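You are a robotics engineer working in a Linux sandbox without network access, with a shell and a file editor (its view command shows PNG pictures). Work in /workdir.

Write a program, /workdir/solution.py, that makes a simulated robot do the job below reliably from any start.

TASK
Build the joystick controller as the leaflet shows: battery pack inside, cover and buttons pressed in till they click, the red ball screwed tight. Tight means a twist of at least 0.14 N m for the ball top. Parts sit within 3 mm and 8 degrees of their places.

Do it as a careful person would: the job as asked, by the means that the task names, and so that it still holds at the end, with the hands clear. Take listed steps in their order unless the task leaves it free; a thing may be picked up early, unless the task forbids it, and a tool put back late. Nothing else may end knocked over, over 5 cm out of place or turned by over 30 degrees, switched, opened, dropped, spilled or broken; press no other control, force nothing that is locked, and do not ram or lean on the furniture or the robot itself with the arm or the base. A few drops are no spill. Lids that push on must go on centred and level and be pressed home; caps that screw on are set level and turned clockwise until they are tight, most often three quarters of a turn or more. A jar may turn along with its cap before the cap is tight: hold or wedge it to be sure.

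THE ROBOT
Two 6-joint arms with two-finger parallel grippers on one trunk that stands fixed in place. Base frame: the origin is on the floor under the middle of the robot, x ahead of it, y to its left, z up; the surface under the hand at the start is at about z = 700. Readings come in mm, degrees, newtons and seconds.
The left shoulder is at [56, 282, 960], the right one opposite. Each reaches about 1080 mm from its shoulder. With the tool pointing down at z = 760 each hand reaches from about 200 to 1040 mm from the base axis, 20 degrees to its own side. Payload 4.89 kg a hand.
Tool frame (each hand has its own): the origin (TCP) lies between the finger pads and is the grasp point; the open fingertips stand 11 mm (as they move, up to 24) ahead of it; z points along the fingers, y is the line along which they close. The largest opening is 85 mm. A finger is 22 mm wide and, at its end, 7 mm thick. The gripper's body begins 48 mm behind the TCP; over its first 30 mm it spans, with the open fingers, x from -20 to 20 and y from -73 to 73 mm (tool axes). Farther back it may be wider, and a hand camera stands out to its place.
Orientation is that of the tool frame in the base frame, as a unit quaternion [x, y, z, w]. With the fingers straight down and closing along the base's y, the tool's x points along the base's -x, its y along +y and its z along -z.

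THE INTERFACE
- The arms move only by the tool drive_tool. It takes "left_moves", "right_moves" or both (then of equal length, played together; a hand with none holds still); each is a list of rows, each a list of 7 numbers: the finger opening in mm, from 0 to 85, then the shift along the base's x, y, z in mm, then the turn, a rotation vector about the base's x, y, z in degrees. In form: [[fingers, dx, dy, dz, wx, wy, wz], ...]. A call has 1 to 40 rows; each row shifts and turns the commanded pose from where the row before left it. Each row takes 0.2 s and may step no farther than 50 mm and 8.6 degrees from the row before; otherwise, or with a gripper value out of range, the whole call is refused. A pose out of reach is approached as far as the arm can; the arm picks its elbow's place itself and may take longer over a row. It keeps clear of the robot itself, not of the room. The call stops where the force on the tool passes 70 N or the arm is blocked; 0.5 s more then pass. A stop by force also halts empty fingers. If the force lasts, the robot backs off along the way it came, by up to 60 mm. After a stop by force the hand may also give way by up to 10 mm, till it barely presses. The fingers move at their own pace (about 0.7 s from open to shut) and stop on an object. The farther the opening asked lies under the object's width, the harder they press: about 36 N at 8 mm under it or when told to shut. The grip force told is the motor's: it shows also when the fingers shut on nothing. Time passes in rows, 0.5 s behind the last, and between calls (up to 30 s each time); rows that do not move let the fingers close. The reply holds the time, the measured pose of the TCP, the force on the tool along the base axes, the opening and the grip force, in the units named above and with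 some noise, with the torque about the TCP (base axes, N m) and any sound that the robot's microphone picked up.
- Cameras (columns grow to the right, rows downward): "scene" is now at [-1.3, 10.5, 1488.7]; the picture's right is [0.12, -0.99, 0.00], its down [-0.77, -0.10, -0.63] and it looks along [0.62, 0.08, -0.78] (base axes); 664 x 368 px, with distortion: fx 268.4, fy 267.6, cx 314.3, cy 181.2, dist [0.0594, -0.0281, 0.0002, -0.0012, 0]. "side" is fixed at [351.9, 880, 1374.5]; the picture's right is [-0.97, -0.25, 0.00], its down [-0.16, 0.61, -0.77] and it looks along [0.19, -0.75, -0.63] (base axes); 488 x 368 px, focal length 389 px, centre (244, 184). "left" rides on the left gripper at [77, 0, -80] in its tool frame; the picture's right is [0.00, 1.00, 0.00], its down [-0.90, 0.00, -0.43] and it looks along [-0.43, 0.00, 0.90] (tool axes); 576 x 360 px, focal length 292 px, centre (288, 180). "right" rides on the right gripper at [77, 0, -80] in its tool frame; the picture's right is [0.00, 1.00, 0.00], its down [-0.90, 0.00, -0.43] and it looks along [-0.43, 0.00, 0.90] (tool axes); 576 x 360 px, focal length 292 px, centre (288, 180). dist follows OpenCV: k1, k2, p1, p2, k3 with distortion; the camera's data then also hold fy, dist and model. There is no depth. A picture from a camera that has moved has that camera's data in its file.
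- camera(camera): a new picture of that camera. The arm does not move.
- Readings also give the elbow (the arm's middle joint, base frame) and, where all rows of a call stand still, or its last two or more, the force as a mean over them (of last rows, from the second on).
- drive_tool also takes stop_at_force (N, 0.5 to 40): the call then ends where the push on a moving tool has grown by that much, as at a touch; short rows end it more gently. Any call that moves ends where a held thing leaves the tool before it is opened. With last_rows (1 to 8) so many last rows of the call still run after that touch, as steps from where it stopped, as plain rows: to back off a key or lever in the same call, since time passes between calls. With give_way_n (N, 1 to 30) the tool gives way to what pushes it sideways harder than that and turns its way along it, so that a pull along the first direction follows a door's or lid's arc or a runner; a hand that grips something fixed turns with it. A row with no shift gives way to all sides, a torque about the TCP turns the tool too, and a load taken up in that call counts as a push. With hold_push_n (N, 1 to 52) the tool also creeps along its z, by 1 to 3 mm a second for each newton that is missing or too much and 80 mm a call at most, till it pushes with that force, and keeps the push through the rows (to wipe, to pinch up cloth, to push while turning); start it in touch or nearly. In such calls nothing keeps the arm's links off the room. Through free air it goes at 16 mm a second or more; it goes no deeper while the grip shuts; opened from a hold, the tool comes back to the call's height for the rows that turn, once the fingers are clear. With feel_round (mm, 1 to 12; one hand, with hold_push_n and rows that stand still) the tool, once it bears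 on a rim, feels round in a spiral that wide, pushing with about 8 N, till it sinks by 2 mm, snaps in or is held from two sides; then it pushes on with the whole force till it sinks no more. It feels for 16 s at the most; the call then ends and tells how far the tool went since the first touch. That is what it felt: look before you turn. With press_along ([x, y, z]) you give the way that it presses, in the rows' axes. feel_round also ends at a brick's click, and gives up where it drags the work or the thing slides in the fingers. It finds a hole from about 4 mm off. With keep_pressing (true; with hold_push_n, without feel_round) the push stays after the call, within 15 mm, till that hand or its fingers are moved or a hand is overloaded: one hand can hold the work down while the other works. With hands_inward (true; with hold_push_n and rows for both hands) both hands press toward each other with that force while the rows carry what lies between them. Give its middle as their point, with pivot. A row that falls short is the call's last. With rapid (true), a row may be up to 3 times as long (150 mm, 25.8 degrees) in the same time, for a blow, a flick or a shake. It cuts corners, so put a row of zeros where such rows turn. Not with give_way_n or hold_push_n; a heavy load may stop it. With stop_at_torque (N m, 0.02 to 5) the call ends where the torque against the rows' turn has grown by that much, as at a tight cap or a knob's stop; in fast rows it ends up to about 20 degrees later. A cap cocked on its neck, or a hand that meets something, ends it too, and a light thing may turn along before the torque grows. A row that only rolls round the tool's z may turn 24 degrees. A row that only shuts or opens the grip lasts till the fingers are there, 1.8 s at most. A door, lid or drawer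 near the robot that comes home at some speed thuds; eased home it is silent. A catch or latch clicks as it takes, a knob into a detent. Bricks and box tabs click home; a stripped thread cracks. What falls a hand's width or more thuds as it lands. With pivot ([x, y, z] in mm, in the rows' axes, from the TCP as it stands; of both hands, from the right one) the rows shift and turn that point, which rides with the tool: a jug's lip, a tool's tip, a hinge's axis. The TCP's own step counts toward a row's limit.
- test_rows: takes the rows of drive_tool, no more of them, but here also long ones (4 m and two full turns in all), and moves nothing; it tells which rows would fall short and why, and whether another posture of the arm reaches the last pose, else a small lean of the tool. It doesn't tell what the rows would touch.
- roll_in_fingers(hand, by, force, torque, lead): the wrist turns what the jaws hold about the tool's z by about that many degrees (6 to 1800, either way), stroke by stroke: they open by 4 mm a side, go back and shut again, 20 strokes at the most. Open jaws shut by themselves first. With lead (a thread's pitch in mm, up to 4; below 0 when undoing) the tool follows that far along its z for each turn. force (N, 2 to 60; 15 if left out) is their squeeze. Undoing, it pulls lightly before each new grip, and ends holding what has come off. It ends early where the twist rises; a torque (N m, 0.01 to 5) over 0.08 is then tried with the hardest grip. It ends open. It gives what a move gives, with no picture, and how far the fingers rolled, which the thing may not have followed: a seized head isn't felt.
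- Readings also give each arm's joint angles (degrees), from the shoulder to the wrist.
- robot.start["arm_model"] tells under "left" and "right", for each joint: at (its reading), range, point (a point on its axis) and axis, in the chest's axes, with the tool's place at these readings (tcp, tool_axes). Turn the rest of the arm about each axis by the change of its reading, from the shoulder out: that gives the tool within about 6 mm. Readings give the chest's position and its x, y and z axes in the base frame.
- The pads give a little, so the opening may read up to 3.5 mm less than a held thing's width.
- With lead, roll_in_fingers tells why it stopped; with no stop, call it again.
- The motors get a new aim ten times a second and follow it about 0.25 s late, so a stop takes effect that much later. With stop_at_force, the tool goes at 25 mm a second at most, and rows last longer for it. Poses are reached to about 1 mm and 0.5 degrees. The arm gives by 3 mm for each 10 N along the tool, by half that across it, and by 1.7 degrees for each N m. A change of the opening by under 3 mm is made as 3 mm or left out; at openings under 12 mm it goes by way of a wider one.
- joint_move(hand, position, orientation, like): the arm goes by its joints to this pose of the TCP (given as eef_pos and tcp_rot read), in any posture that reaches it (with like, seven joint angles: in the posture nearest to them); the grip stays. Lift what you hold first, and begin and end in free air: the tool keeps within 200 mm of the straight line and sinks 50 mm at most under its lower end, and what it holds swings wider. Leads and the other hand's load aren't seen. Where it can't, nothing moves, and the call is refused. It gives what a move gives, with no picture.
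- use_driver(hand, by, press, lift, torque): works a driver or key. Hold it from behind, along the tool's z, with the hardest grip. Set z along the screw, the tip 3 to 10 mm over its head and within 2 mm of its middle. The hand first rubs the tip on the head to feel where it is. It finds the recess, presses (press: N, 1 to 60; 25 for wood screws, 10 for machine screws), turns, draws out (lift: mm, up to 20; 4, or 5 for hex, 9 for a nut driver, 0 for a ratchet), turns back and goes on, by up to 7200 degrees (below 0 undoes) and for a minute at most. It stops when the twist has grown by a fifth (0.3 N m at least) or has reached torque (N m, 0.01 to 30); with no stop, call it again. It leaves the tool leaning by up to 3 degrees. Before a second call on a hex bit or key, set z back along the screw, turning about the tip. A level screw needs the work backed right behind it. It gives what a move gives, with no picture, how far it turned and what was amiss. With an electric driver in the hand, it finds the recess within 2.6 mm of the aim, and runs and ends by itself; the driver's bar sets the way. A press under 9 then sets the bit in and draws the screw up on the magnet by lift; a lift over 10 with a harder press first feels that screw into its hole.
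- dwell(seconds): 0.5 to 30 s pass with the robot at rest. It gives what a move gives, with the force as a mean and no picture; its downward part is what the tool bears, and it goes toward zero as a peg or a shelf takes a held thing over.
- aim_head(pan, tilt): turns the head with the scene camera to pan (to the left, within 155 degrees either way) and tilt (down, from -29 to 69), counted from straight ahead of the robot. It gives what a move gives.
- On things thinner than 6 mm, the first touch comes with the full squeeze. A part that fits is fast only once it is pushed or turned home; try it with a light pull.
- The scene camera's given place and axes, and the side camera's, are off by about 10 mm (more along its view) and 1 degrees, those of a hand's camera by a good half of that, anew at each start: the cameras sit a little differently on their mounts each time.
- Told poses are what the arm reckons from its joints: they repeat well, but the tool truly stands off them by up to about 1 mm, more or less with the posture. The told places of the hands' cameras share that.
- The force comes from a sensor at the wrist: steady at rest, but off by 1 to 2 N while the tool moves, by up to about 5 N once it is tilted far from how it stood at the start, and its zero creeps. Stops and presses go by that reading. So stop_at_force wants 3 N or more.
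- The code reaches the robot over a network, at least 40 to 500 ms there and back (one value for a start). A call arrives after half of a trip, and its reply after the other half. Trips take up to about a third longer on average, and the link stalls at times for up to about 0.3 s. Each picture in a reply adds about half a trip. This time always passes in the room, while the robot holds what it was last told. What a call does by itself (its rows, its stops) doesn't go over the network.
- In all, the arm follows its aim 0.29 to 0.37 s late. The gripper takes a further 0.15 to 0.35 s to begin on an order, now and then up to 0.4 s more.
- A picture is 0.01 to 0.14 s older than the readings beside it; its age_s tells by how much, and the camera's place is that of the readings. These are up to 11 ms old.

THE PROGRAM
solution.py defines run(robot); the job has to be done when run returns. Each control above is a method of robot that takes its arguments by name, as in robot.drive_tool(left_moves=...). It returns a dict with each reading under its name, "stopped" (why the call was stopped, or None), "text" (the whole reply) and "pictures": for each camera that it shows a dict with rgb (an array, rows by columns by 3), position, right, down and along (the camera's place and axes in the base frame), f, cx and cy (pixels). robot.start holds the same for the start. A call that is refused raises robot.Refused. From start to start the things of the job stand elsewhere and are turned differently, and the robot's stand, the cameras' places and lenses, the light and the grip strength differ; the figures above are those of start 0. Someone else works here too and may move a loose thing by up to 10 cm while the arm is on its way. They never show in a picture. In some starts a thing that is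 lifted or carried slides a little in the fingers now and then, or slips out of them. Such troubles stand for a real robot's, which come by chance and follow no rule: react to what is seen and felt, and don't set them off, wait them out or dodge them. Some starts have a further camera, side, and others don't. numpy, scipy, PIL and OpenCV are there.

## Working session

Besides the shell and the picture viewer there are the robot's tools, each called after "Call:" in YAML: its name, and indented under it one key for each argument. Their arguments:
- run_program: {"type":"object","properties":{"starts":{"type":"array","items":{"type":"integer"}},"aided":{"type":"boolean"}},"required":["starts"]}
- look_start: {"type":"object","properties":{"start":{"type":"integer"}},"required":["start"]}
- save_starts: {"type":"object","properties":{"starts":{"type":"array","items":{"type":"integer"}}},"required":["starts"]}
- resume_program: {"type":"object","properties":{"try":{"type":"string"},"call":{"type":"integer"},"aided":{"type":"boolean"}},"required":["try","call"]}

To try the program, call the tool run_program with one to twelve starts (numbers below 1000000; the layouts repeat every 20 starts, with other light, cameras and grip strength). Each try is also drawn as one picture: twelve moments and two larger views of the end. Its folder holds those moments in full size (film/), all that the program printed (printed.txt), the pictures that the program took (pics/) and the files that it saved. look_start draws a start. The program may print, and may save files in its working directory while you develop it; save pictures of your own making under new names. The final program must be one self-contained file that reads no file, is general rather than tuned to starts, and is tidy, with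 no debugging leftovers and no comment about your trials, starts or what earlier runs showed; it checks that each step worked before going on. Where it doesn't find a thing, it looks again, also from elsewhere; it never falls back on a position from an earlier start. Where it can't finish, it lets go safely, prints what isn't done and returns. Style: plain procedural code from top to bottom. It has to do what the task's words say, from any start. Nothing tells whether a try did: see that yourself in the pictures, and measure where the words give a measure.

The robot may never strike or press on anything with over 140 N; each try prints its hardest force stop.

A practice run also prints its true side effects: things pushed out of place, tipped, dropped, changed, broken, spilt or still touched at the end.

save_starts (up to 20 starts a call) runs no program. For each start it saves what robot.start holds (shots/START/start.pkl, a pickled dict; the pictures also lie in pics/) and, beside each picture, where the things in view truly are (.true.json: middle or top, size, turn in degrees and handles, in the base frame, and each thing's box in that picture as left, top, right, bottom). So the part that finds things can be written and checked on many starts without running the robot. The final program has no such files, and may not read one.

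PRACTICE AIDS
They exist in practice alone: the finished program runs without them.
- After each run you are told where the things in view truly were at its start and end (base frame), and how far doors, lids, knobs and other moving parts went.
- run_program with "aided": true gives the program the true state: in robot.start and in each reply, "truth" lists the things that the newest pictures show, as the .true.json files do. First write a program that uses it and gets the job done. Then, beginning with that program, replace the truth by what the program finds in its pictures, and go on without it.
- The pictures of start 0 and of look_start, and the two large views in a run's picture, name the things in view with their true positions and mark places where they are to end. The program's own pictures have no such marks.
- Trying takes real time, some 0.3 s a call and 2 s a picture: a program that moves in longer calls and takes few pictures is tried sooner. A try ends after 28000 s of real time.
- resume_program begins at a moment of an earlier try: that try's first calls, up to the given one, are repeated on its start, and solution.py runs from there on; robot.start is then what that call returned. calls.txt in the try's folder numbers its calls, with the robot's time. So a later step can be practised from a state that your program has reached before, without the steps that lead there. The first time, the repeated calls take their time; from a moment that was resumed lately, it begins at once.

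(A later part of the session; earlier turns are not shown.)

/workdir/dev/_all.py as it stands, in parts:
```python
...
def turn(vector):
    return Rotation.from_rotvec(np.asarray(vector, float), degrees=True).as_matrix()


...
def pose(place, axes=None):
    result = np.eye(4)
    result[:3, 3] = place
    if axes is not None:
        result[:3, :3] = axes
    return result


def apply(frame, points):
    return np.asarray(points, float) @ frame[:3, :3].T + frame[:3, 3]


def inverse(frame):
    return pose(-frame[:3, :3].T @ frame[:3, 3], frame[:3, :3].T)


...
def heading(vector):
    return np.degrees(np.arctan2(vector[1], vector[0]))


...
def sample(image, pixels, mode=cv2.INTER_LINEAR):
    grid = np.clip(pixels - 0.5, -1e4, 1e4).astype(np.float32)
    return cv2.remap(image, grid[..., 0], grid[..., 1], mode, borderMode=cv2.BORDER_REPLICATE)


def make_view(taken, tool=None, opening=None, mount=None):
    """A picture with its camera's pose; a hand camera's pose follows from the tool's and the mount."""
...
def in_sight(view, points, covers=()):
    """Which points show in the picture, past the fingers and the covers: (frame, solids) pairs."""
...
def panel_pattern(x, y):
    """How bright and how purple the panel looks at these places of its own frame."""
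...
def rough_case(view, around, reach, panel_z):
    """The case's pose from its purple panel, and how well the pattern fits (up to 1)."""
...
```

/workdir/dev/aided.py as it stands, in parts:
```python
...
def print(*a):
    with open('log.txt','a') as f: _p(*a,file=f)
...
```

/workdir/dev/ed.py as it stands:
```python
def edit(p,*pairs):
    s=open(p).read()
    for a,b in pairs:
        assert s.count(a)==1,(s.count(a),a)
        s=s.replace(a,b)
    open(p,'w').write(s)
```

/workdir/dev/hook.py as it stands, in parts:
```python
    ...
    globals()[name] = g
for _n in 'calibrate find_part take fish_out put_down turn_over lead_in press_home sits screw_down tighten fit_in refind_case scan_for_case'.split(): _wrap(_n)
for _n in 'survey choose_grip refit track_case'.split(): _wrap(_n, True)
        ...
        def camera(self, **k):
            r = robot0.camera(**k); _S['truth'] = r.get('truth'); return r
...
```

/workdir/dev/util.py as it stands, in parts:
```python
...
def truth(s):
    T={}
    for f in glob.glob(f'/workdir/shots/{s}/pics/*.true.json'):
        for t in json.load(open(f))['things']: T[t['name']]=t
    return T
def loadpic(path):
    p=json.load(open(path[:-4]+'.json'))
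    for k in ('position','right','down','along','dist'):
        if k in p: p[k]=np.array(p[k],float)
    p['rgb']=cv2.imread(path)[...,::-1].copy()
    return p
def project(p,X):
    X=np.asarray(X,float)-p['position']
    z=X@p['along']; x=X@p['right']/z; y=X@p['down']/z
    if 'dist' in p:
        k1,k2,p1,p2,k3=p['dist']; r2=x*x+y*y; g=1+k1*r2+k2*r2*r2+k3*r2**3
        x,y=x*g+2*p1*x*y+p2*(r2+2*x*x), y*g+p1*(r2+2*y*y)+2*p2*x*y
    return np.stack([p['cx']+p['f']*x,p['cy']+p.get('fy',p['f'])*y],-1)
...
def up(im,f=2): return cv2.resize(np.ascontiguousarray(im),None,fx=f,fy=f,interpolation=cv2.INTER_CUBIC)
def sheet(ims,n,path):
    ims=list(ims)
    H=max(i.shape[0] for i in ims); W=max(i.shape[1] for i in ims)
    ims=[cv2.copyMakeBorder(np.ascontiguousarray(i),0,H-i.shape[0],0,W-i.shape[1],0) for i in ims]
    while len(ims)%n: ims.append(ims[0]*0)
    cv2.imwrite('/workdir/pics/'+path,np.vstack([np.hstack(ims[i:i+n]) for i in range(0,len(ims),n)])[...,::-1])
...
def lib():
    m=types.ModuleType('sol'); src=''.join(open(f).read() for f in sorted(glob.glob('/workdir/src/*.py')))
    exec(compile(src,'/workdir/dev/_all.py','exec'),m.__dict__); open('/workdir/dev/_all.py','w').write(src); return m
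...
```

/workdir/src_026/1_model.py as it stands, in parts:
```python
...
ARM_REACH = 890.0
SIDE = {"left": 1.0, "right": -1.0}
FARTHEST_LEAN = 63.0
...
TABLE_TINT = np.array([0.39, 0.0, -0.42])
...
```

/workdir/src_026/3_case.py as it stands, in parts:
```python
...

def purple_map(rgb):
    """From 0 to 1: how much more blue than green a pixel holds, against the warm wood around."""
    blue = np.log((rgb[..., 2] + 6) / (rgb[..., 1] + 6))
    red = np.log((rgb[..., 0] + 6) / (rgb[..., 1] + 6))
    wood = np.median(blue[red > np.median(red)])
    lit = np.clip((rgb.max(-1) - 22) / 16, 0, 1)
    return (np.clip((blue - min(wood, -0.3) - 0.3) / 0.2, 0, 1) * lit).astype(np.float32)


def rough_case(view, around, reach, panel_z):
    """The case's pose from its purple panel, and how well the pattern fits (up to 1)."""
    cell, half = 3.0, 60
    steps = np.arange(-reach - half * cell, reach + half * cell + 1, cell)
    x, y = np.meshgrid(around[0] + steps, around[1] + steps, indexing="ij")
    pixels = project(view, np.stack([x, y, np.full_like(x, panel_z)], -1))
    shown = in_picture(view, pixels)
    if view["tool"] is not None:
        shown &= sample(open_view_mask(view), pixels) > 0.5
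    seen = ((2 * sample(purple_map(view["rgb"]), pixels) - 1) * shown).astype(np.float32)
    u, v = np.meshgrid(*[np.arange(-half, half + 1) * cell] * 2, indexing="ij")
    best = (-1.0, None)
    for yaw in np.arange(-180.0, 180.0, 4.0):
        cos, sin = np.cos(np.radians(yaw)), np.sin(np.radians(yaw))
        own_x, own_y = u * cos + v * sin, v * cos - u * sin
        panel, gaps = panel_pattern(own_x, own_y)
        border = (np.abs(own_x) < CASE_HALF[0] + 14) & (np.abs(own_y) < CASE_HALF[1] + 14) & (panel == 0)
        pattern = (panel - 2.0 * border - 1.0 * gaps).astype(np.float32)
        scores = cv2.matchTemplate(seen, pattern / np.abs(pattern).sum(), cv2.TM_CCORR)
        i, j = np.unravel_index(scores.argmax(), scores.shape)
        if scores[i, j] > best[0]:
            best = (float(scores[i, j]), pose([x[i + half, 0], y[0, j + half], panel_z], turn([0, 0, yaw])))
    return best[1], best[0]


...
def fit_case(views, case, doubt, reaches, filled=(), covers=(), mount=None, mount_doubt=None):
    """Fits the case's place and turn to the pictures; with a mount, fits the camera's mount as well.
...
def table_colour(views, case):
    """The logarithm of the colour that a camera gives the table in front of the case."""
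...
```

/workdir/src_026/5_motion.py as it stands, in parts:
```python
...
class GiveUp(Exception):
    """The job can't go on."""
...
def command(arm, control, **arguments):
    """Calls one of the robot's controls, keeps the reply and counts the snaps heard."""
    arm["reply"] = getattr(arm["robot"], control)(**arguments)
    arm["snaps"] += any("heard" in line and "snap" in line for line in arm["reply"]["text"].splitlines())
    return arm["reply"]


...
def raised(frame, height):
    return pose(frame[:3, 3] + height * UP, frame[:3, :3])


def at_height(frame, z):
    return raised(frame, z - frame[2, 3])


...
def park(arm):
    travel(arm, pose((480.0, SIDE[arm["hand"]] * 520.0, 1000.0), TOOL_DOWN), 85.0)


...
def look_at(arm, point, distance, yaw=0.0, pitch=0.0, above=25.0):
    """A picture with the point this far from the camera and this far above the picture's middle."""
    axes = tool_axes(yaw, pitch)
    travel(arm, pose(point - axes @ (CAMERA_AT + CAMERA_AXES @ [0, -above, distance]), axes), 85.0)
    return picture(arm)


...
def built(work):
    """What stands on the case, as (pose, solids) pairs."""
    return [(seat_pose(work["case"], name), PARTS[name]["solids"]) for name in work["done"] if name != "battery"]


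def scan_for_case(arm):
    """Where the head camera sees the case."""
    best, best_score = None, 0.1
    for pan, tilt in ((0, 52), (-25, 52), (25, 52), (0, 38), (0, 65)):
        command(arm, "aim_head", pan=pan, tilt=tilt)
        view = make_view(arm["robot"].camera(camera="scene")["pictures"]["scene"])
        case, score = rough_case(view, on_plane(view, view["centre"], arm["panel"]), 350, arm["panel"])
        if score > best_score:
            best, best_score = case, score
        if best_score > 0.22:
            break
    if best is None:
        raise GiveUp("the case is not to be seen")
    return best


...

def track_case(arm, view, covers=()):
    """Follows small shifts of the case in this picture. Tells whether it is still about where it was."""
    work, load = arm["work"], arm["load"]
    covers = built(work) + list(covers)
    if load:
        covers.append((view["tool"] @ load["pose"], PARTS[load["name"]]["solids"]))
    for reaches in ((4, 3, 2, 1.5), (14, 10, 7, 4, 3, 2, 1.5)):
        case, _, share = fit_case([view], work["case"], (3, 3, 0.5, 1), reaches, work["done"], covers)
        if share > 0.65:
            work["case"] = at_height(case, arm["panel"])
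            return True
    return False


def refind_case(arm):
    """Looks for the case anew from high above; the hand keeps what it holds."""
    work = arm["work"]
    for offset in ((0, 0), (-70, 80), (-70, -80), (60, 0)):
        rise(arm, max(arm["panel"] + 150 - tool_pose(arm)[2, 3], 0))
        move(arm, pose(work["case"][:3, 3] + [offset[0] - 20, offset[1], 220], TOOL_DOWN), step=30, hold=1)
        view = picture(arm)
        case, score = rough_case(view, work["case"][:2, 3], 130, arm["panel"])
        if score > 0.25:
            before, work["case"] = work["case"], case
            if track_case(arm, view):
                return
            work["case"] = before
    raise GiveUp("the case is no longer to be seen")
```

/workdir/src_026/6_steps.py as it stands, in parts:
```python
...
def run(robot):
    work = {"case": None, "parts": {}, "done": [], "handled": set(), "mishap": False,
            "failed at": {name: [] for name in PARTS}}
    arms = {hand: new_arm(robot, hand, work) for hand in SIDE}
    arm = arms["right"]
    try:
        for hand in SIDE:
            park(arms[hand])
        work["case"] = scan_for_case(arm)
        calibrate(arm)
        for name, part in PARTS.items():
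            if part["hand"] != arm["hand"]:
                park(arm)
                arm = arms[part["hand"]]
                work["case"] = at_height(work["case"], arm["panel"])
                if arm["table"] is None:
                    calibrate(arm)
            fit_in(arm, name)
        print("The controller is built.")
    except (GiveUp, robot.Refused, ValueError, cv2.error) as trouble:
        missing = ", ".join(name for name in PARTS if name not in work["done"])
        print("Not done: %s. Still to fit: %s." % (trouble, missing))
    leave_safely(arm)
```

Call:
resume_program:
  try: "026_start51"
  call: 431
  aided: true

```text
start 51: the program ran to its end; ended at 717 s after 2 calls; force stops 0; side effects: joy ball is still touched; picture: runs/033_start51/film.png
truly, at the start (base frame, mm): battery pack middle [640.0, 325.0, 717.0], turned -90.0 degrees; lever sleeve middle [535.0, 365.0, 721.0], turned -90.0 degrees; dust washer middle [535.0, 285.0, 714.0], turned -90.0 degrees; red arcade button middle [590.0, -195.0, 721.0], turned -179.0 degrees; yellow arcade button middle [727.0, -274.0, 721.0], turned -179.0 degrees; green arcade button middle [658.0, -195.0, 721.0], turned -179.0 degrees; blue arcade button middle [659.0, -275.0, 721.0], turned -179.0 degrees; orange arcade button middle [591.0, -275.0, 721.0], turned -179.0 degrees; teal arcade button middle [522.0, -196.0, 721.0], turned -179.0 degrees; small white arcade button middle [523.0, -276.0, 721.0], turned -179.0 degrees; small pink arcade button middle [726.0, -194.0, 721.0], turned -179.0 degrees; battery cover middle [720.0, 325.0, 714.0], turned -90.0 degrees; ball top middle [587.0, 325.0, 721.0], turned -180.0 degrees; button tray middle [624.0, -235.0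, 706.0], turned -89.0 degrees; lever parts tray middle [625.0, 325.0, 708.0], turned -90.0 degrees; game chip middle [911.0, 500.0, 837.0], turned 91.0 degrees
truly, at the end (base frame, mm): battery pack middle [708.0, 120.0, 735.0], turned -90.0 degrees; lever sleeve middle [615.0, 128.0, 769.0], turned -90.0 degrees; dust washer middle [616.0, 128.0, 754.0], turned -90.0 degrees; red arcade button middle [642.0, 38.0, 747.0], turned -179.0 degrees; yellow arcade button middle [652.0, -6.0, 747.0], turned -178.0 degrees; green arcade button middle [642.0, -50.0, 747.0], turned -178.0 degrees; blue arcade button middle [588.0, 38.0, 747.0], turned -179.0 degrees; orange arcade button middle [598.0, -6.0, 747.0], turned -179.0 degrees; teal arcade button middle [588.0, -50.0, 747.0], turned 180.0 degrees; small white arcade button middle [708.0, 5.0, 747.0], turned -171.0 degrees; small pink arcade button middle [708.0, -45.0, 747.0], turned -178.0 degrees; battery cover middle [708.0, 120.0, 758.0], turned -90.0 degrees; ball top middle [615.0, 128.0, 809.0], turned 170.0 degrees; joystick controller case middle [640.0, 50.0, 748.0], turned -90.0 degrees; lever parts tray middle [625.0, 325.0, 708.0], turned -90.0 degrees; joystick controller leaflet middle [914.0, 72.0, 833.0], turned -90.0 degrees
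['t: 715.4', 'left_eef_pos: [613.5, 127.6, 820.8]', 'left_tcp_rot: [-0.003, 1.0, -0.001, -0.007]', 'left_wrist_force: [-0.7, 0.0, 1.6]', 'left_torque: [0.02, -0.06, -0.03]', 'left_width: 33.9', 'left_grasp_force: 34.0', "left joints allow a turn about the tool's z of: [190.0, -160.0]", "stopped in row 4 (left hand): the force on the tool changed by as much as was asked; the commanded pose now lies on the row's line, as far along as the tool got"]
[('lever sleeve', [615.0, 128.0, 769.0], -90.0, 0, [753.0, 786.0]), ('dust washer', [616.0, 128.0, 754.0], -90.0, 0, [753.0, 756.0]), ('ball top', [615.0, 128.0, 809.0], 170.0, 0, [793.0, 825.0]), ('joystick controller case', [640.0, 50.0, 748.0], -90.0, 0, [700.0, 796.0])] [613.5 127.6 820.8]
```

Call:
resume_program:
  try: "026_start51"
  call: 432
  aided: true

```text
start 51: the program ran to its end; ended at 722 s after 2 calls; force stops 0; side effects: joy ball is still touched; picture: runs/034_start51/film.png
truly, at the start (base frame, mm): battery pack middle [640.0, 325.0, 717.0], turned -90.0 degrees; lever sleeve middle [535.0, 365.0, 721.0], turned -90.0 degrees; dust washer middle [535.0, 285.0, 714.0], turned -90.0 degrees; red arcade button middle [590.0, -195.0, 721.0], turned -179.0 degrees; yellow arcade button middle [727.0, -274.0, 721.0], turned -179.0 degrees; green arcade button middle [658.0, -195.0, 721.0], turned -179.0 degrees; blue arcade button middle [659.0, -275.0, 721.0], turned -179.0 degrees; orange arcade button middle [591.0, -275.0, 721.0], turned -179.0 degrees; teal arcade button middle [522.0, -196.0, 721.0], turned -179.0 degrees; small white arcade button middle [523.0, -276.0, 721.0], turned -179.0 degrees; small pink arcade button middle [726.0, -194.0, 721.0], turned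 -179.0 degrees; battery cover middle [720.0, 325.0, 714.0], turned -90.0 degrees; ball top middle [587.0, 325.0, 721.0], turned -180.0 degrees; button tray middle [624.0, -235.0, 706.0], turned -89.0 degrees; lever parts tray middle [625.0, 325.0, 708.0], turned -90.0 degrees; game chip middle [911.0, 500.0, 837.0], turned 91.0 degrees
truly, at the end (base frame, mm): lever sleeve middle [615.0, 128.0, 769.0], turned -90.0 degrees; dust washer middle [616.0, 128.0, 754.0], turned -90.0 degrees; red arcade button middle [642.0, 38.0, 747.0], turned -179.0 degrees; yellow arcade button middle [652.0, -6.0, 747.0], turned -178.0 degrees; green arcade button middle [642.0, -50.0, 747.0], turned -178.0 degrees; blue arcade button middle [588.0, 38.0, 747.0], turned -179.0 degrees; orange arcade button middle [598.0, -6.0, 747.0], turned -179.0 degrees; teal arcade button middle [588.0, -50.0, 747.0], turned 180.0 degrees; small white arcade button middle [708.0, 5.0, 747.0], turned -171.0 degrees; small pink arcade button middle [708.0, -45.0, 747.0], turned -178.0 degrees; battery cover middle [708.0, 120.0, 758.0], turned -90.0 degrees; ball top middle [615.0, 128.0, 809.0], turned 170.0 degrees; joystick controller case middle [640.0, 50.0, 748.0], turned -90.0 degrees; lever parts tray middle [625.0, 325.0, 708.0], turned -90.0 degrees; joystick controller leaflet middle [914.0, 72.0, 833.0], turned -90.0 degrees; game chip middle [810.0, 400.0, 703.0], turned 90.0 degrees
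['t: 720.4', 'left_eef_pos: [613.5, 127.6, 820.8]', 'left_tcp_rot: [-0.005, 1.0, -0.001, -0.007]', 'left_wrist_force: [-1.1, 0.7, 1.0]', 'left_mean force: [-1.05, 0.38, 5.46]', 'left_torque: [-0.01, -0.08, 0.0]', 'left_width: 33.9', 'left_grasp_force: 34.2', "left joints allow a turn about the tool's z of: [190.0, -160.0]", 'the left tool went since the first touch: [0.0, 0.0, 0.0]', 'stopped in row 5 (left hand): it sank and bears again, or is held from two sides; the commanded pose is now the measured one']
[('lever sleeve', [615.0, 128.0, 769.0], -90.0, 0, [753.0, 786.0]), ('dust washer', [616.0, 128.0, 754.0], -90.0, 0, [753.0, 756.0]), ('ball top', [615.0, 128.0, 809.0], 170.0, 0, [793.0, 825.0]), ('joystick controller case', [640.0, 50.0, 748.0], -90.0, 0, [700.0, 796.0])] [613.5 127.6 820.8]
```

```bash
cd /workdir && cp final_026.py solution.py; grep -h "feel_round" runs/0[12]*/log.txt | sed 's/.* w [0-9.]* t [0-9.]*//; s/left tool went since the first touch//; s/stopped in row [0-9]* (\(left\|right\) hand)//' | sed 's/\[[^]]*\]//' | sort | uniq -c; echo; sed -n '/> fit_in  ball/,$p' runs/025_start4/log.txt | grep -E "feel_round|stop_at_force': 4|lose|left the tool" | cut -c1-290 | head -48 | sed 's/ \+/ /g; s/the force on the tool changed.*//; s/array//' | cut -c1-250
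```

```text
     22  the : 
     25  the :  : it sank and bears again, or is held from two sides; the commanded pose is now the measured one
      3  the right tool went since the first touch: 
      3  the right tool went since the first touch:  : it sank and bears again, or is held from two sides; the commanded pose is now the measured one

 > lose P[635.3 328.2 811. ] z[0. 0. 1.] y-0.8
 . drive l (25.0, ([ 0., 0., -9., 0., 0., 0.])) {'stop_at_force': 4} at [664.5, 128.1, 823.6] F [0.1, 0.1, 1.4] w 34.4 t 1494.1
 . drive l (25.0, ([0., 0., 0., 0., 0., 0.])) {'hold_push_n': 5, 'feel_round': 2.5} at [662.7, 128.2, 823.5] F [1.0, -2.1, 4.2] w 34.4 t 1511.6 the left tool went since the first touch: [-1.9, 0.0, 0.0]
 . drive l (25.0, ([ 0., 0., -9., 0., 0., 0.])) {'stop_at_force': 4} at [664.2, 128.8, 823.4] F [-0.1, -0.5, 1.2] w 34.4 t 1524.0
 . drive l (25.0, ([0., 0., 0., 0., 0., 0.])) {'hold_push_n': 5, 'feel_round': 2.5} at [664.2, 127.2, 823.6] F [1.6, -0.3, 4.8] w 34.4 t 1541.4 the left tool went since the first touch: [0.0, -1.5, 0.0]
 . drive l (25.0, ([ 0., 0., -9., 0., 0., 0.])) {'stop_at_force': 4} at [664.3, 128.2, 823.5] F [-0.3, -0.6, 2.2] w 34.4 t 1552.7
 . drive l (25.0, ([0., 0., 0., 0., 0., 0.])) {'hold_push_n': 5, 'feel_round': 2.5} at [665.3, 126.6, 823.4] F [1.9, 0.1, 5.3] w 34.4 t 1570.1 the left tool went since the first touch: [0.9, -1.7, 0.0]
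 . drive l (25.0, ([ 0., 0., -9., 0., 0., 0.])) {'stop_at_force': 4} at [664.2, 128.9, 823.6] F [-0.2, -0.9, 0.9] w 34.4 t 1582.9
 . drive l (25.0, ([0., 0., 0., 0., 0., 0.])) {'hold_push_n': 5, 'feel_round': 2.5} at [664.1, 127.1, 823.7] F [0.9, -0.1, 4.1] w 34.4 t 1600.4 the left tool went since the first touch: [-0.3, -1.8, 0.0]
 . drive l (25.0, ([ 0.1, -0.5, 34.2, 0.1, -0. , 0.1])) at [471.4, 52.7, 836.1] F [-0.6, -0.4, -0.2] w 24.8 t 1639.7 heard: thud stopped in row 3 (left hand): the held thing left the tool; the commanded pose is now the measured one
 > lose P[471.1 52.8 809.7] z[ 0.01 -0. 1. ] y-0.6
 . drive l (25.0, ([ 0., 0., -9., 0., 0., 0.])) {'stop_at_force': 4} at [663.9, 128.6, 823.4] F [0.0, -0.2, 1.1] w 34.4 t 1680.1
 . drive l (25.0, ([0., 0., 0., 0., 0., 0.])) {'hold_push_n': 5, 'feel_round': 2.5} at [661.9, 128.8, 823.6] F [0.5, -1.9, 4.7] w 34.4 t 1697.5 the left tool went since the first touch: [-1.8, 0.0, 0.0]
 . drive l (25.0, ([ 0., 0., -9., 0., 0., 0.])) {'stop_at_force': 4} at [664.3, 127.9, 823.4] F [-0.3, 0.4, 1.3] w 34.4 t 1711.4
 . drive l (25.0, ([0., 0., 0., 0., 0., 0.])) {'hold_push_n': 5, 'feel_round': 2.5} at [664.4, 126.0, 823.4] F [1.4, 0.3, 4.9] w 34.4 t 1728.8 the left tool went since the first touch: [0.0, -2.0, 0.0]
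 . drive l (25.0, ([ 0., 0., -9., 0., 0., 0.])) {'stop_at_force': 4} at [663.8, 127.8, 823.4] F [-0.1, -0.4, 1.3] w 34.4 t 1742.7
 . drive l (25.0, ([0., 0., 0., 0., 0., 0.])) {'hold_push_n': 5, 'feel_round': 2.5} at [662.2, 128.0, 823.4] F [0.9, -2.0, 4.1] w 34.4 t 1760.1 the left tool went since the first touch: [-1.7, 0.1, 0.0]
 . drive l (25.0, ([ 0., 0., -9., 0., 0., 0.])) {'stop_at_force': 4} at [663.7, 128.1, 823.3] F [-0.4, 0.5, 1.2] w 34.4 t 1772.5
 . drive l (25.0, ([0., 0., 0., 0., 0., 0.])) {'hold_push_n': 5, 'feel_round': 2.5} at [662.1, 127.9, 823.2] F [0.1, -2.1, 4.9] w 34.4 t 1790.0 the left tool went since the first touch: [-1.6, -0.2, 0.0]
 . drive l (25.0, ([ 0., 0., -9., 0., 0., 0.])) {'stop_at_force': 4} at [664.3, 128.4, 823.6] F [-0.1, -0.1, 1.4] w 34.4 t 1837.2
 . drive l (25.0, ([0., 0., 0., 0., 0., 0.])) {'hold_push_n': 5, 'feel_round': 2.5} at [662.5, 128.0, 823.6] F [0.7, -2.3, 6.1] w 34.4 t 1854.6 the left tool went since the first touch: [-1.6, -0.5, 0.0]
 . drive l (25.0, ([ 0., 0., -9., 0., 0., 0.])) {'stop_at_force': 4} at [664.3, 128.7, 823.3] F [-0.1, -0.5, 1.2] w 34.4 t 1863.3
 . drive l (25.0, ([0., 0., 0., 0., 0., 0.])) {'hold_push_n': 5, 'feel_round': 2.5} at [663.1, 129.1, 823.4] F [-0.4, -1.9, 4.6] w 34.4 t 1880.8 the left tool went since the first touch: [-1.2, 0.6, 0.0]
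 . drive l (25.0, ([ 0., 0., -9., 0., 0., 0.])) {'stop_at_force': 4} at [665.1, 128.5, 823.5] F [0.0, -0.6, 1.0] w 34.4 t 1888.0
 . drive l (25.0, ([0., 0., 0., 0., 0., 0.])) {'hold_push_n': 5, 'feel_round': 2.5} at [663.4, 128.2, 823.3] F [0.2, -1.4, 4.3] w 34.4 t 1905.5 the left tool went since the first touch: [-1.4, 0.0, 0.0]
 . drive l (25.0, ([ 0., 0., -9., 0., 0., 0.])) {'stop_at_force': 4} at [664.9, 127.9, 823.4] F [-0.1, -0.1, 0.6] w 34.4 t 1916.6
 . drive l (25.0, ([0., 0., 0., 0., 0., 0.])) {'hold_push_n': 5, 'feel_round': 2.5} at [663.1, 127.6, 823.4] F [0.4, -2.5, 4.2] w 34.4 t 1934.0 the left tool went since the first touch: [-1.8, -0.4, 0.0]
 . drive l (25.0, ([ 0., 0., -9., 0., 0., 0.])) {'stop_at_force': 4} at [663.4, 128.3, 824.1] F [-0.2, -1.0, 1.7] w 34.4 t 1984.5
 . drive l (25.0, ([0., 0., 0., 0., 0., 0.])) {'hold_push_n': 5, 'feel_round': 2.5} at [661.6, 127.8, 824.0] F [-0.7, -1.7, 4.0] w 34.4 t 2001.9 the left tool went since the first touch: [-1.7, -0.7, 0.0]
 . drive l (25.0, ([ 0., 0., -9., 0., 0., 0.])) {'stop_at_force': 4} at [663.5, 128.3, 824.0] F [-0.3, -0.7, 0.5] w 34.4 t 2011.9
 . drive l (25.0, ([0., 0., 0., 0., 0., 0.])) {'hold_push_n': 5, 'feel_round': 2.5} at [662.1, 128.5, 824.1] F [-1.3, -2.4, 6.8] w 34.4 t 2029.3 the left tool went since the first touch: [-1.4, -0.1, 0.0]
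 . drive l (25.0, ([ 0., 0., -9., 0., 0., 0.])) {'stop_at_force': 4} at [663.5, 128.4, 824.0] F [0.1, -0.9, 2.0] w 34.4 t 2046.4
 . drive l (25.0, ([0., 0., 0., 0., 0., 0.])) {'hold_push_n': 5, 'feel_round': 2.5} at [663.7, 126.8, 823.9] F [0.7, -0.1, 4.1] w 34.4 t 2063.9 the left tool went since the first touch: [0.0, -1.6, 0.0]
 . drive l (25.0, ([ 0., 0., -9., 0., 0., 0.])) {'stop_at_force': 4} at [664.0, 128.4, 823.5] F [-0.4, -0.3, 2.1] w 34.4 t 2112.8
 . drive l (25.0, ([0., 0., 0., 0., 0., 0.])) {'hold_push_n': 5, 'feel_round': 2.5} at [661.8, 128.4, 823.2] F [-0.2, -1.4, 4.1] w 34.4 t 2130.3 the left tool went since the first touch: [-1.6, 0.1, 0.0]
 . drive l (25.0, ([ 0., 0., -9., 0., 0., 0.])) {'stop_at_force': 4} at [664.3, 128.5, 823.2] F [-0.6, -0.5, 0.8] w 34.4 t 2142.7
 . drive l (25.0, ([0., 0., 0., 0., 0., 0.])) {'hold_push_n': 5, 'feel_round': 2.5} at [662.7, 128.7, 823.4] F [-0.5, -1.8, 4.1] w 34.4 t 2160.1 the left tool went since the first touch: [-1.5, 0.1, 0.0]
 . drive l (25.0, ([ 0., 0., -9., 0., 0., 0.])) {'stop_at_force': 4} at [663.5, 128.1, 823.5] F [-0.4, -0.3, 1.2] w 34.4 t 2172.3
 . drive l (25.0, ([0., 0., 0., 0., 0., 0.])) {'hold_push_n': 5, 'feel_round': 2.5} at [661.9, 127.9, 823.2] F [0.9, -1.3, 4.6] w 34.4 t 2190.0 the left tool went since the first touch: [-1.7, -0.1, 0.0]
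 . drive l (25.0, ([ 0., 0., -9., 0., 0., 0.])) {'stop_at_force': 4} at [663.4, 128.2, 823.3] F [-0.5, -0.5, 1.5] w 34.4 t 2198.5
 . drive l (25.0, ([0., 0., 0., 0., 0., 0.])) {'hold_push_n': 5, 'feel_round': 2.5} at [661.8, 127.8, 823.1] F [0.0, -1.8, 4.1] w 34.4 t 2216.0 the left tool went since the first touch: [-1.5, -0.2, 0.0]
 . drive l (25.0, ([191.1, 75.7, -0. , 0.1, -0.1, -0. ])) at [594.5, 100.4, 837.9] F [-0.9, -0.4, 0.5] w 25.2 t 2256.4 heard: thud stopped in row 6 (left hand): the held thing left the tool; the commanded pose is now the measured one
 > lose P[594.7 100.3 810.6] z[0. 0. 1.] y-0.7
 . drive l (25.0, ([ 0., 0., -9., 0., 0., 0.])) {'stop_at_force': 4} at [663.5, 128.6, 820.8] F [-0.8, -0.2, 0.1] w 34.8 t 2300.2
```

```bash
cd /workdir && for d in runs/01[2-9]* runs/02[0-5]* runs/030*; do [ -f $d/log.txt ] || continue; python3 - $d <<'EOF'
import sys,re
d=sys.argv[1]; L=open(d+'/log.txt').read().split('\n'); part=None; ind=False; ev=[]; n=0
for l in L:
    m=re.search(r'> fit_in\s+(\w+)',l)
    if m: part=m.group(1)
    if '< take = True' in l: n+=1
    if 'INDUCED' in l: ind=True
    if '> lose' in l:
        if not ind: ev.append(part+':LOSE')
        ind=False
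    if 'CHANGED' in l and not ind: ev.append(part+':slid')
    if '< lead_in' in l: ind=False
if n: print(d[5:],n,' '.join(ev))
EOF
done | awk 'NF>2{print} {t+=$2} END{print "takes",t}'; grep -B6 -A2 "> lose" runs/025_start4/log.txt | tail -21 | cut -c1-230
```

```text
019_start12 27 green:slid green:slid green:slid
023_start30 13 cover:slid
024_start9 28 battery:slid washer:slid
025_start4 36 orange:LOSE orange:LOSE ball:LOSE ball:LOSE
025_start9 31 blue:LOSE
030_start51 13 battery:slid
takes 384
   . drive l (41.0, array([ 0.,  0., 40.,  0.,  0.,  0.]))  at [636.6, 328.3, 878.7] F [0.0, -0.2, 0.1] w 41.2 t 1459.2
--
   . drive l (25.0, array([0., 0., 0., 0., 0., 0.]))  at [472.1, 52.7, 727.0] F [0.1, -0.6, 0.8] w 34.4 t 1635.4
   . drive l (25.0, array([ 0.,  0., 12.,  0.,  0.,  0.]))  at [471.8, 52.3, 739.2] F [0.3, -0.2, -0.6] w 34.4 t 1636.8
   . drive l (25.0, array([ 0.,  0., 63.,  0.,  0.,  0.]))  at [471.5, 52.5, 802.6] F [0.3, 0.1, -0.4] w 34.4 t 1638.5
  < take = True
  > lead_in 
   . drive l (25.0, array([ 0.1, -0.5, 34.2,  0.1, -0. ,  0.1]))  at [471.4, 52.7, 836.1] F [-0.6, -0.4, -0.2] w 24.8 t 1639.7 heard: thud stopped in row 3 (left hand): the held thing left the tool; the commanded pose is now the m
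   > lose P[471.1  52.8 809.7] z[ 0.01 -0.    1.  ] y-0.6
   . drive l (41.0, array([0., 0., 0., 0., 0., 0.]))  at [471.6, 52.7, 836.3] F [-0.2, -0.3, -0.3] w 40.8 t 1642.6
   . drive l (41.0, array([ 0.2,  0. , 40.2,  0. ,  0. ,  0. ]))  at [471.7, 52.7, 876.2] F [0.5, -0.4, 0.3] w 40.8 t 1644.1
--
   . drive l (25.0, array([ 0.,  0., 12.,  0.,  0.,  0.]))  at [472.8, 52.1, 739.2] F [-0.2, -0.3, -0.2] w 34.8 t 2251.3
   . drive l (25.0, array([ 0.,  0., 63.,  0.,  0.,  0.]))  at [472.4, 52.5, 802.6] F [-0.4, -0.8, 0.5] w 34.8 t 2252.9
  < take = True
  > lead_in 
   . drive l (25.0, array([-0.1, -0.5, 35.1, -0.1, -0.1,  0. ]))  at [472.3, 52.6, 837.4] F [-0.5, -0.5, -0.1] w 34.8 t 2254.5
   . drive l (25.0, array([191.1,  75.7,  -0. ,   0.1,  -0.1,  -0. ]))  at [594.5, 100.4, 837.9] F [-0.9, -0.4, 0.5] w 25.2 t 2256.4 heard: thud stopped in row 6 (left hand): the held thing left the tool; the commanded pose is now
   > lose P[594.7 100.3 810.6] z[0. 0. 1.] y-0.7
   . drive l (41.0, array([0., 0., 0., 0., 0., 0.]))  at [594.7, 100.7, 837.7] F [-0.8, -0.5, 0.3] w 41.2 t 2259.2
   . drive l (41.0, array([ 0.2,  0.3, 39.8,  0. ,  0. ,  0. ]))  at [594.6, 100.4, 877.1] F [-0.3, -0.3, -0.2] w 41.2 t 2260.7
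```

```bash
cd /workdir && cat > dev/casedata.py <<'EOF'
import sys,re; sys.path.insert(0,'/workdir/dev')
from util import *
LAY={}
for s in range(20):
    T=truth(s); c=T.get('joystick controller case')
    if c: LAY[s]=(np.array(c['centre'][:2]),c['yaw']+90)
def items():
    out=[]
    for d in glob.glob('/workdir/shots/*'):
        s=int(d.split('/')[-1])
        for cam in ('scene','left','right'): out.append(('shot',s,cam,f'{d}/pics/000_{cam}.png'))
    seen=set()
    for d in sorted(glob.glob('/workdir/runs/01[2789]_*')+glob.glob('/workdir/runs/02[0346]_*')):
        s=int(d.split('start')[1])
        if s in seen: continue
        fs=sorted(f for f in glob.glob(d+'/pics/*.png') if '/000_' not in f)
        if len(fs)<3: continue
        seen.add(s)
        for cam in ('scene','right','left'):
            g=[f for f in fs if cam in f.split('/')[-1]]
            if g and not (s==40 and cam!='scene'): out.append(('run',s,cam,g[0]))
    return out
def mkview(m,cam,f):
    p=loadpic(f); v=m.make_view(p)
    if cam!='scene':
        v['tool']=v['pose']@m.inverse(m.pose(m.CAMERA_AT,m.CAMERA_AXES)); v['opening']=85.
    return v
if __name__=='__main__':
    m=lib(); print({k:(v[0].tolist(),v[1]) for k,v in LAY.items()})
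    rows=[]
    for kind,s,cam,f in items():
        v=mkview(m,cam,f); c=m.pose(np.r_[LAY[s%20][0],753],m.turn([0,0,LAY[s%20][1]]))
        if kind=='shot' and cam=='scene': continue
        x,y=np.meshgrid(np.arange(-70,71,5.),np.arange(-110,111,5.)); pan,_=m.panel_pattern(x,y)
        P=m.apply(c,np.stack([x[pan>0],y[pan>0],0*x[pan>0]],-1)); ok=m.in_sight(v,P)
        if ok.mean()<.7: continue
        col=m.sample(v['rgb'],m.project(v,P[ok])[None])[0]; col=col[col.max(-1)>30]
        x,y=np.meshgrid(np.arange(-190,-130,5.),np.arange(-110,111,5.)); P=m.apply(c,np.stack([x.ravel(),y.ravel(),0*x.ravel()-53],-1)); ok=m.in_sight(v,P)
        if ok.mean()<.3: continue
        tb=np.median(m.sample(v['rgb'],m.project(v,P[ok])[None])[0],0)
        L=np.log((col+6)/(col[:,1:2]+6)); t=np.log((tb+6)/(tb[1]+6))
        rows.append((kind,s,cam,np.percentile(L[:,0],[20,50]),np.percentile(L[:,2],[20,50]),t[[0,2]]))
    for cam in ('scene','hand'):
        R=np.array([np.r_[r[3],r[4],r[5],r[4][0]-r[5][1],r[3][0]-r[5][0]] for r in rows if (r[2]=='scene')==(cam=='scene')])
        print(cam,len(R),'cols: red20 red50 blue20 blue50 table_r table_b blue20-table_b red20-table_r'); print(np.percentile(R,[0,5,50,95,100],axis=0))
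EOF
python3 dev/casedata.py
```

```text
{0: ([640.0, 100.0], 0.0), 1: ([690.0, 0.0], 0.0), 2: ([640.0, -50.0], 0.0), 3: ([590.0, -100.0], 0.0), 4: ([690.0, 50.0], 0.0), 5: ([590.0, 0.0], 0.0), 6: ([740.0, 50.0], 0.0), 7: ([640.0, 100.0], 0.0), 8: ([690.0, -50.0], 0.0), 9: ([640.0, 0.0], 0.0), 10: ([740.0, 50.0], 0.0), 11: ([640.0, 50.0], 0.0), 13: ([690.0, 0.0], 0.0), 15: ([740.0, 0.0], 0.0), 16: ([590.0, 50.0], 0.0), 17: ([690.0, 50.0], 0.0), 18: ([590.0, -100.0], 0.0), 19: ([640.0, 0.0], 0.0)}Traceback (most recent call last):
  File "/workdir/dev/casedata.py", line 32, in <module>
    v=mkview(m,cam,f); c=m.pose(np.r_[LAY[s%20][0],753],m.turn([0,0,LAY[s%20][1]]))
                                      ~~~^^^^^^
KeyError: 12
```

```bash
cd /workdir && python3 - <<'EOF'
import sys; sys.path.insert(0,'dev')
from util import *
for s in (12,14):
    for t in (s,1000+s,1020+s,1040+s):
        T=truth(t); print(t,T.get('joystick controller case',{}).get('centre'),T['battery pack']['centre'] if 'battery pack' in T else None)
EOF
grep -h "case P" runs/018_start12/log.txt runs/023_start34/log.txt | sed -n '2p;$p'
```

```text
12 None [690.0, 275.0, 717.0]
1012 [690.0, 0.0, 748.0] [690.0, 275.0, 717.0]
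1032 [690.0, 0.0, 748.0] [690.0, 275.0, 717.0]
1052 [690.0, 0.0, 748.0] [690.0, 275.0, 717.0]
14 None [640.0, 325.0, 717.0]
1014 [640.0, 50.0, 748.0] [640.0, 325.0, 717.0]
1034 None [640.0, 325.0, 717.0]
1054 None [640.0, 325.0, 717.0]
    case P[690.    0.1 753.4] z[0. 0. 1.] y0.1 share 0.98
     case P[639.5  49.9 753. ] z[0. 0. 1.] y0.4 share 0.98
```

```bash
cd /workdir && sed -i "s/    T=truth(s); c=T.get('joystick controller case')/    T=truth(s if s not in (12,14) else 1000+s); c=T.get('joystick controller case')/; s/m=lib(); print({k.*/m=lib()/" dev/casedata.py && python3 dev/casedata.py
```

```text
scene 40 cols: red20 red50 blue20 blue50 table_r table_b blue20-table_b red20-table_r
[[ 0.07  0.12 -0.05 -0.    0.24 -0.55  0.31 -0.18]
 [ 0.16  0.19 -0.03  0.02  0.27 -0.49  0.32 -0.17]
 [ 0.26  0.29  0.04  0.08  0.37 -0.38  0.43 -0.11]
 [ 0.56  0.63  0.27  0.42  0.43 -0.33  0.81  0.14]
 [ 0.59  0.66  0.34  0.47  0.45 -0.28  0.86  0.16]]
hand 86 cols: red20 red50 blue20 blue50 table_r table_b blue20-table_b red20-table_r
[[ 0.21  0.32  0.02  0.09  0.25 -0.52  0.42 -0.16]
 [ 0.29  0.42  0.07  0.2   0.31 -0.49  0.49 -0.12]
 [ 0.43  0.52  0.23  0.32  0.38 -0.39  0.6   0.06]
 [ 0.62  0.65  0.4   0.46  0.45 -0.3   0.87  0.21]
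 [ 0.73  0.8   0.44  0.47  0.52 -0.25  0.94  0.25]]
```

```bash
cd /workdir && nproc && cat > dev/t40.py <<'EOF'
import sys; sys.path.insert(0,'/workdir/dev')
from casedata import *
from multiprocessing import Pool
cv2.setNumThreads(1)
m=lib(); old=m.purple_map
def ramp(x,a,b): return np.clip((x-a)/(b-a),0,1)
def logs(rgb): return np.log((rgb[...,0]+6)/(rgb[...,1]+6)),np.log((rgb[...,2]+6)/(rgb[...,1]+6))
def fixed(rgb):
    r,b=logs(rgb); return (ramp(b,-.22,-.05)*ramp(r,-.02,.12)*ramp(rgb.max(-1),22,38)).astype(np.float32)
def adapt(rgb,a=.15,b_=.33,c=-.36,d=-.2):
    r,b=logs(rgb); wood=(r>.15)&(b<-.2)&(rgb.max(-1)>40)
    tr,tb=(np.median(r[wood]),np.median(b[wood])) if wood.mean()>.02 else (.38,-.4)
    return (ramp(b-tb,a,b_)*ramp(r-tr,c,d)*ramp(rgb.max(-1),22,38)).astype(np.float32)
def adapt2(rgb): return adapt(rgb,.2,.4,-.3,-.15)
VAR=dict(old=old,fixed=fixed,adapt=adapt,adapt2=adapt2)
def one(it):
    kind,s,cam,f=it; v=mkview(m,cam,f); xy,yaw=LAY[s%20]; c=m.pose(np.r_[xy,753])
    x,y=np.meshgrid(np.arange(-90,91,10.),np.arange(-130,131,10.)); vis=m.in_sight(v,m.apply(c,np.stack([x.ravel(),y.ravel(),0*x.ravel()],-1))).mean()
    if vis<.8: return None
    out={}
    for n,fn in VAR.items():
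        m.purple_map=fn
        k,sc=m.rough_case(v,(650,0) if cam=='scene' else xy+[30,-20],300 if cam=='scene' else 160,753)
        out[n]=(sc,np.linalg.norm(k[:2,3]-xy),m.heading(k[:3,0]))
    return it,out
if __name__=='__main__':
    R=[r for r in Pool(4).map(one,items()) if r]
    pickle.dump(R,open('/tmp/t40.pkl','wb'))
    for kind in ('run','shot'):
      for sc in (True,False):
        S=[r for r in R if r[0][0]==kind and (r[0][2]=='scene')==sc]; print(kind,'scene' if sc else 'hand',len(S))
        for n in VAR:
            A=np.array([r[1][n] for r in S]); good=A[:,1]<45; flip=good&(np.abs(A[:,2])>10)
            print('  ',n,'placed',good.sum(),'flipped',flip.sum(),'score of placed',np.percentile(A[good,0],[0,10,50]),'wrong max',A[~good,0].max(initial=0).round(2),'err',np.percentile(A[good,1],[50,100]))
EOF
time python3 dev/t40.py
```

```text
2
run scene 40
   old placed 38 flipped 7 score of placed [0.18 0.24 0.41] wrong max 0.3 err [19.55 41.77]
   fixed placed 39 flipped 1 score of placed [0.32 0.38 0.46] wrong max 0.36 err [18.03 38.83]
   adapt placed 37 flipped 0 score of placed [0.31 0.36 0.43] wrong max 0.34 err [20.02 38.83]
   adapt2 placed 38 flipped 0 score of placed [0.36 0.39 0.46] wrong max 0.36 err [19.27 38.83]
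run hand 78
   old placed 78 flipped 0 score of placed [0.48 0.62 0.7 ] wrong max 0.0 err [ 5.42 13.89]
   fixed placed 78 flipped 0 score of placed [0.47 0.6  0.69] wrong max 0.0 err [ 5.   13.89]
   adapt placed 78 flipped 0 score of placed [0.44 0.57 0.67] wrong max 0.0 err [ 5.   13.89]
   adapt2 placed 78 flipped 0 score of placed [0.49 0.6  0.71] wrong max 0.0 err [ 5.   13.89]
shot scene 80
   old placed 74 flipped 8 score of placed [0.17 0.23 0.38] wrong max 0.36 err [16.9  43.86]
   fixed placed 76 flipped 0 score of placed [0.32 0.39 0.47] wrong max 0.44 err [15.81 40.36]
   adapt placed 75 flipped 0 score of placed [0.34 0.37 0.46] wrong max 0.4 err [16.   40.36]
   adapt2 placed 78 flipped 0 score of placed [0.36 0.4  0.48] wrong max 0.45 err [15.59 44.05]
shot hand 82
   old placed 82 flipped 0 score of placed [0.35 0.49 0.62] wrong max 0.0 err [ 7.11 18.6 ]
   fixed placed 82 flipped 0 score of placed [0.35 0.47 0.6 ] wrong max 0.0 err [ 7.21 21.1 ]
   adapt placed 82 flipped 0 score of placed [0.35 0.46 0.59] wrong max 0.0 err [ 7.21 21.1 ]
   adapt2 placed 82 flipped 0 score of placed [0.36 0.48 0.62] wrong max 0.0 err [ 7.21 18.6 ]
real	2m2.148s
user	3m56.043s
sys	0m2.127s
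```

```bash
cd /workdir && python3 - <<'EOF'
import pickle
R=pickle.load(open('/tmp/t40.pkl','rb'))
for it,o in R:
    if o['adapt2'][1]>=45 or o['old'][1]>=45 or it[1]==40: print(it[:3],{k:[round(float(x),2) for x in v] for k,v in o.items() if k in('old','adapt2')})
EOF
cat > /tmp/e3.py <<'EOF'
import sys,re; sys.path.insert(0,'/workdir/dev')
from ed import edit
s=open('src/3_case.py').read()
a=s.index('def purple_map'); b=s.index('def rough_case')
s=s[:a]+'''def purple_map(rgb):
    """From 0 to 1: how far a pixel is bluer than the warm wood around and still about as red."""
    tints = np.log((rgb + 6) / (rgb[..., 1:2] + 6))
    lit = np.clip((rgb.max(-1) - 22) / 16, 0, 1)
    wood = (tints[..., 0] > 0.15) & (tints[..., 2] < -0.2) & (lit == 1)
    tints -= np.median(tints[wood], axis=0) if wood.mean() > 0.02 else TABLE_TINT
    red, blue = np.clip((tints[..., 0] + 0.3) / 0.15, 0, 1), np.clip((tints[..., 2] - 0.2) / 0.2, 0, 1)
    return (red * blue * lit).astype(np.float32)


'''+s[b:]
open('src/3_case.py','w').write(s)
s=open('src/5_motion.py').read()
a=s.index('def scan_for_case'); b=s.index('def track_case')
s=s[:a]+'''def places_for_case(arm):
    """Where to look for the case: where it was last seen, where the head camera sees it, then all over the table."""
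    if arm["work"]["case"] is not None:
        yield arm["work"]["case"][:2, 3]
    for pan in (0, -20, 20):
        park(arm)
        command(arm, "aim_head", pan=pan, tilt=52)
        view = make_view(arm["robot"].camera(camera="scene")["pictures"]["scene"])
        case, score = rough_case(view, SHARED_MIDDLE, SHARED_HALF, arm["panel"])
        if score > 0.2:
            yield case[:2, 3]
    for x in (-0.3, 0.3):
        for y in (-0.5, 0.0, 0.5):
            yield SHARED_MIDDLE + SHARED_HALF * np.array([x, y])


def calibrate(arm):
    """Finds the case with the hand camera, and from five views of it how that camera sits on the hand."""
    work, side = arm["work"], SIDE[arm["hand"]]
    for place in places_for_case(arm):
        for distance, reach in ((380, 160), (270, 60)):
            views = [look_at(arm, np.r_[place, arm["panel"]], distance)]
            case, score = rough_case(views[0], place, reach, arm["panel"])
            place = case[:2, 3]
            if score < 0.3:
                break
        if score < 0.3:
            continue
        work["case"] = case
        seen = fit_case(views, case, (10, 10, 10, 3), (12, 8, 5, 3, 2), work["done"], built(work))[0]
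        case, mount = at_height(seen, arm["panel"]), raised(arm["mount"], seen[2, 3] - arm["panel"])
        views += [look_at(arm, case[:3, 3], far, side * yaw, pitch)
                  for yaw, pitch, far in ((50, 5, 250), (0, 22, 240), (-35, -12, 240), (-85, 5, 280))]
        case, mount, share = fit_case(views, case, (10, 10, 5, 3), (14, 10, 7, 5, 3, 2, 1.5), work["done"], built(work),
                                      mount, (8, 8, 10, 1, 1, 1))
        if share > 0.7:
            work["case"], arm["mount"], arm["panel"], arm["table"] = case, mount, case[2, 3], table_colour(views, case)
            return
    raise GiveUp("the %s camera can't make out the case" % arm["hand"])


'''+s[b:]
open('src/5_motion.py','w').write(s)
edit('src/1_model.py',('''SIDE = {"left"''','''SHARED_MIDDLE = np.array([620.0, 0.0])  # the middle and half width of the table that both hands reach
SHARED_HALF = 280.0
SIDE = {"left"'''))
edit('src/6_steps.py',('''        work["case"] = scan_for_case(arm)
''',''))
edit('dev/hook.py',(' refind_case scan_for_case',' refind_case'))
EOF
python3 /tmp/e3.py; dev/build.sh; python3 dev/unused.py; grep -h "case P" runs/0{18,23,24}*/log.txt | awk '{print $NF}' | sort -n | head -5 | tr '\n' ' '; for f in runs/0{18,23}*/log.txt; do grep -B1 "< calibrate" $f | grep share | awk '{printf "%s ", $NF}'; done
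```

```text
('shot', 5, 'scene') {'old': [0.11, 127.35, -180.0], 'adapt2': [0.49, 18.25, 0.0]}
('shot', 1020, 'scene') {'old': [0.16, 134.06, -180.0], 'adapt2': [0.47, 4.47, 0.0]}
('shot', 1048, 'scene') {'old': [0.36, 50.01, 0.0], 'adapt2': [0.45, 52.95, 0.0]}
('shot', 1000, 'scene') {'old': [0.16, 140.43, -180.0], 'adapt2': [0.46, 15.56, 0.0]}
('shot', 1027, 'scene') {'old': [0.19, 113.02, -180.0], 'adapt2': [0.49, 19.65, 0.0]}
('shot', 1021, 'scene') {'old': [0.15, 234.05, 0.0], 'adapt2': [0.38, 4.0, 0.0]}
('shot', 18, 'scene') {'old': [0.19, 42.72, -116.0], 'adapt2': [0.36, 55.54, 0.0]}
('run', 40, 'scene') {'old': [0.17, 146.0, -180.0], 'adapt2': [0.37, 17.12, -4.0]}
('run', 47, 'scene') {'old': [0.3, 81.4, 84.0], 'adapt2': [0.36, 94.09, -96.0]}
('run', 49, 'scene') {'old': [0.24, 5.83, 0.0], 'adapt2': [0.3, 87.09, -96.0]}
1461 solution.py
unused top: ['run']
0.51 0.51 0.76 0.77 0.79 0.98 0.99 0.98 1.00 0.98 0.88 0.99 0.99 0.98 0.99 0.99 0.98 0.99 0.94 0.99 0.98 0.99 0.96 0.99 0.99 0.98 0.97 0.99 0.99 0.99 0.99 0.96 0.98 0.97 0.98 0.98 0.97 0.94 0.98 0.89 0.98 0.99 0.99 1.00 1.00 
```

```bash
cd /workdir && python3 - <<'EOF'
import sys; sys.path.insert(0,'dev')
from util import *
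m=lib(); ims=[]
for f in ('runs/026_start40/pics/005_scene.png','runs/026_start47/pics/005_scene.png','runs/026_start49/pics/005_scene.png'):
    p=loadpic(f); v=m.make_view(p); c=(slice(50,250),slice(150,480))
    ims+= [up(p['rgb'][c]),up(np.dstack([(255*m.purple_map(v['rgb'])).astype(np.uint8)]*3)[c])]
sheet(ims,2,'c.png')
EOF
```

```text
(no output)
```

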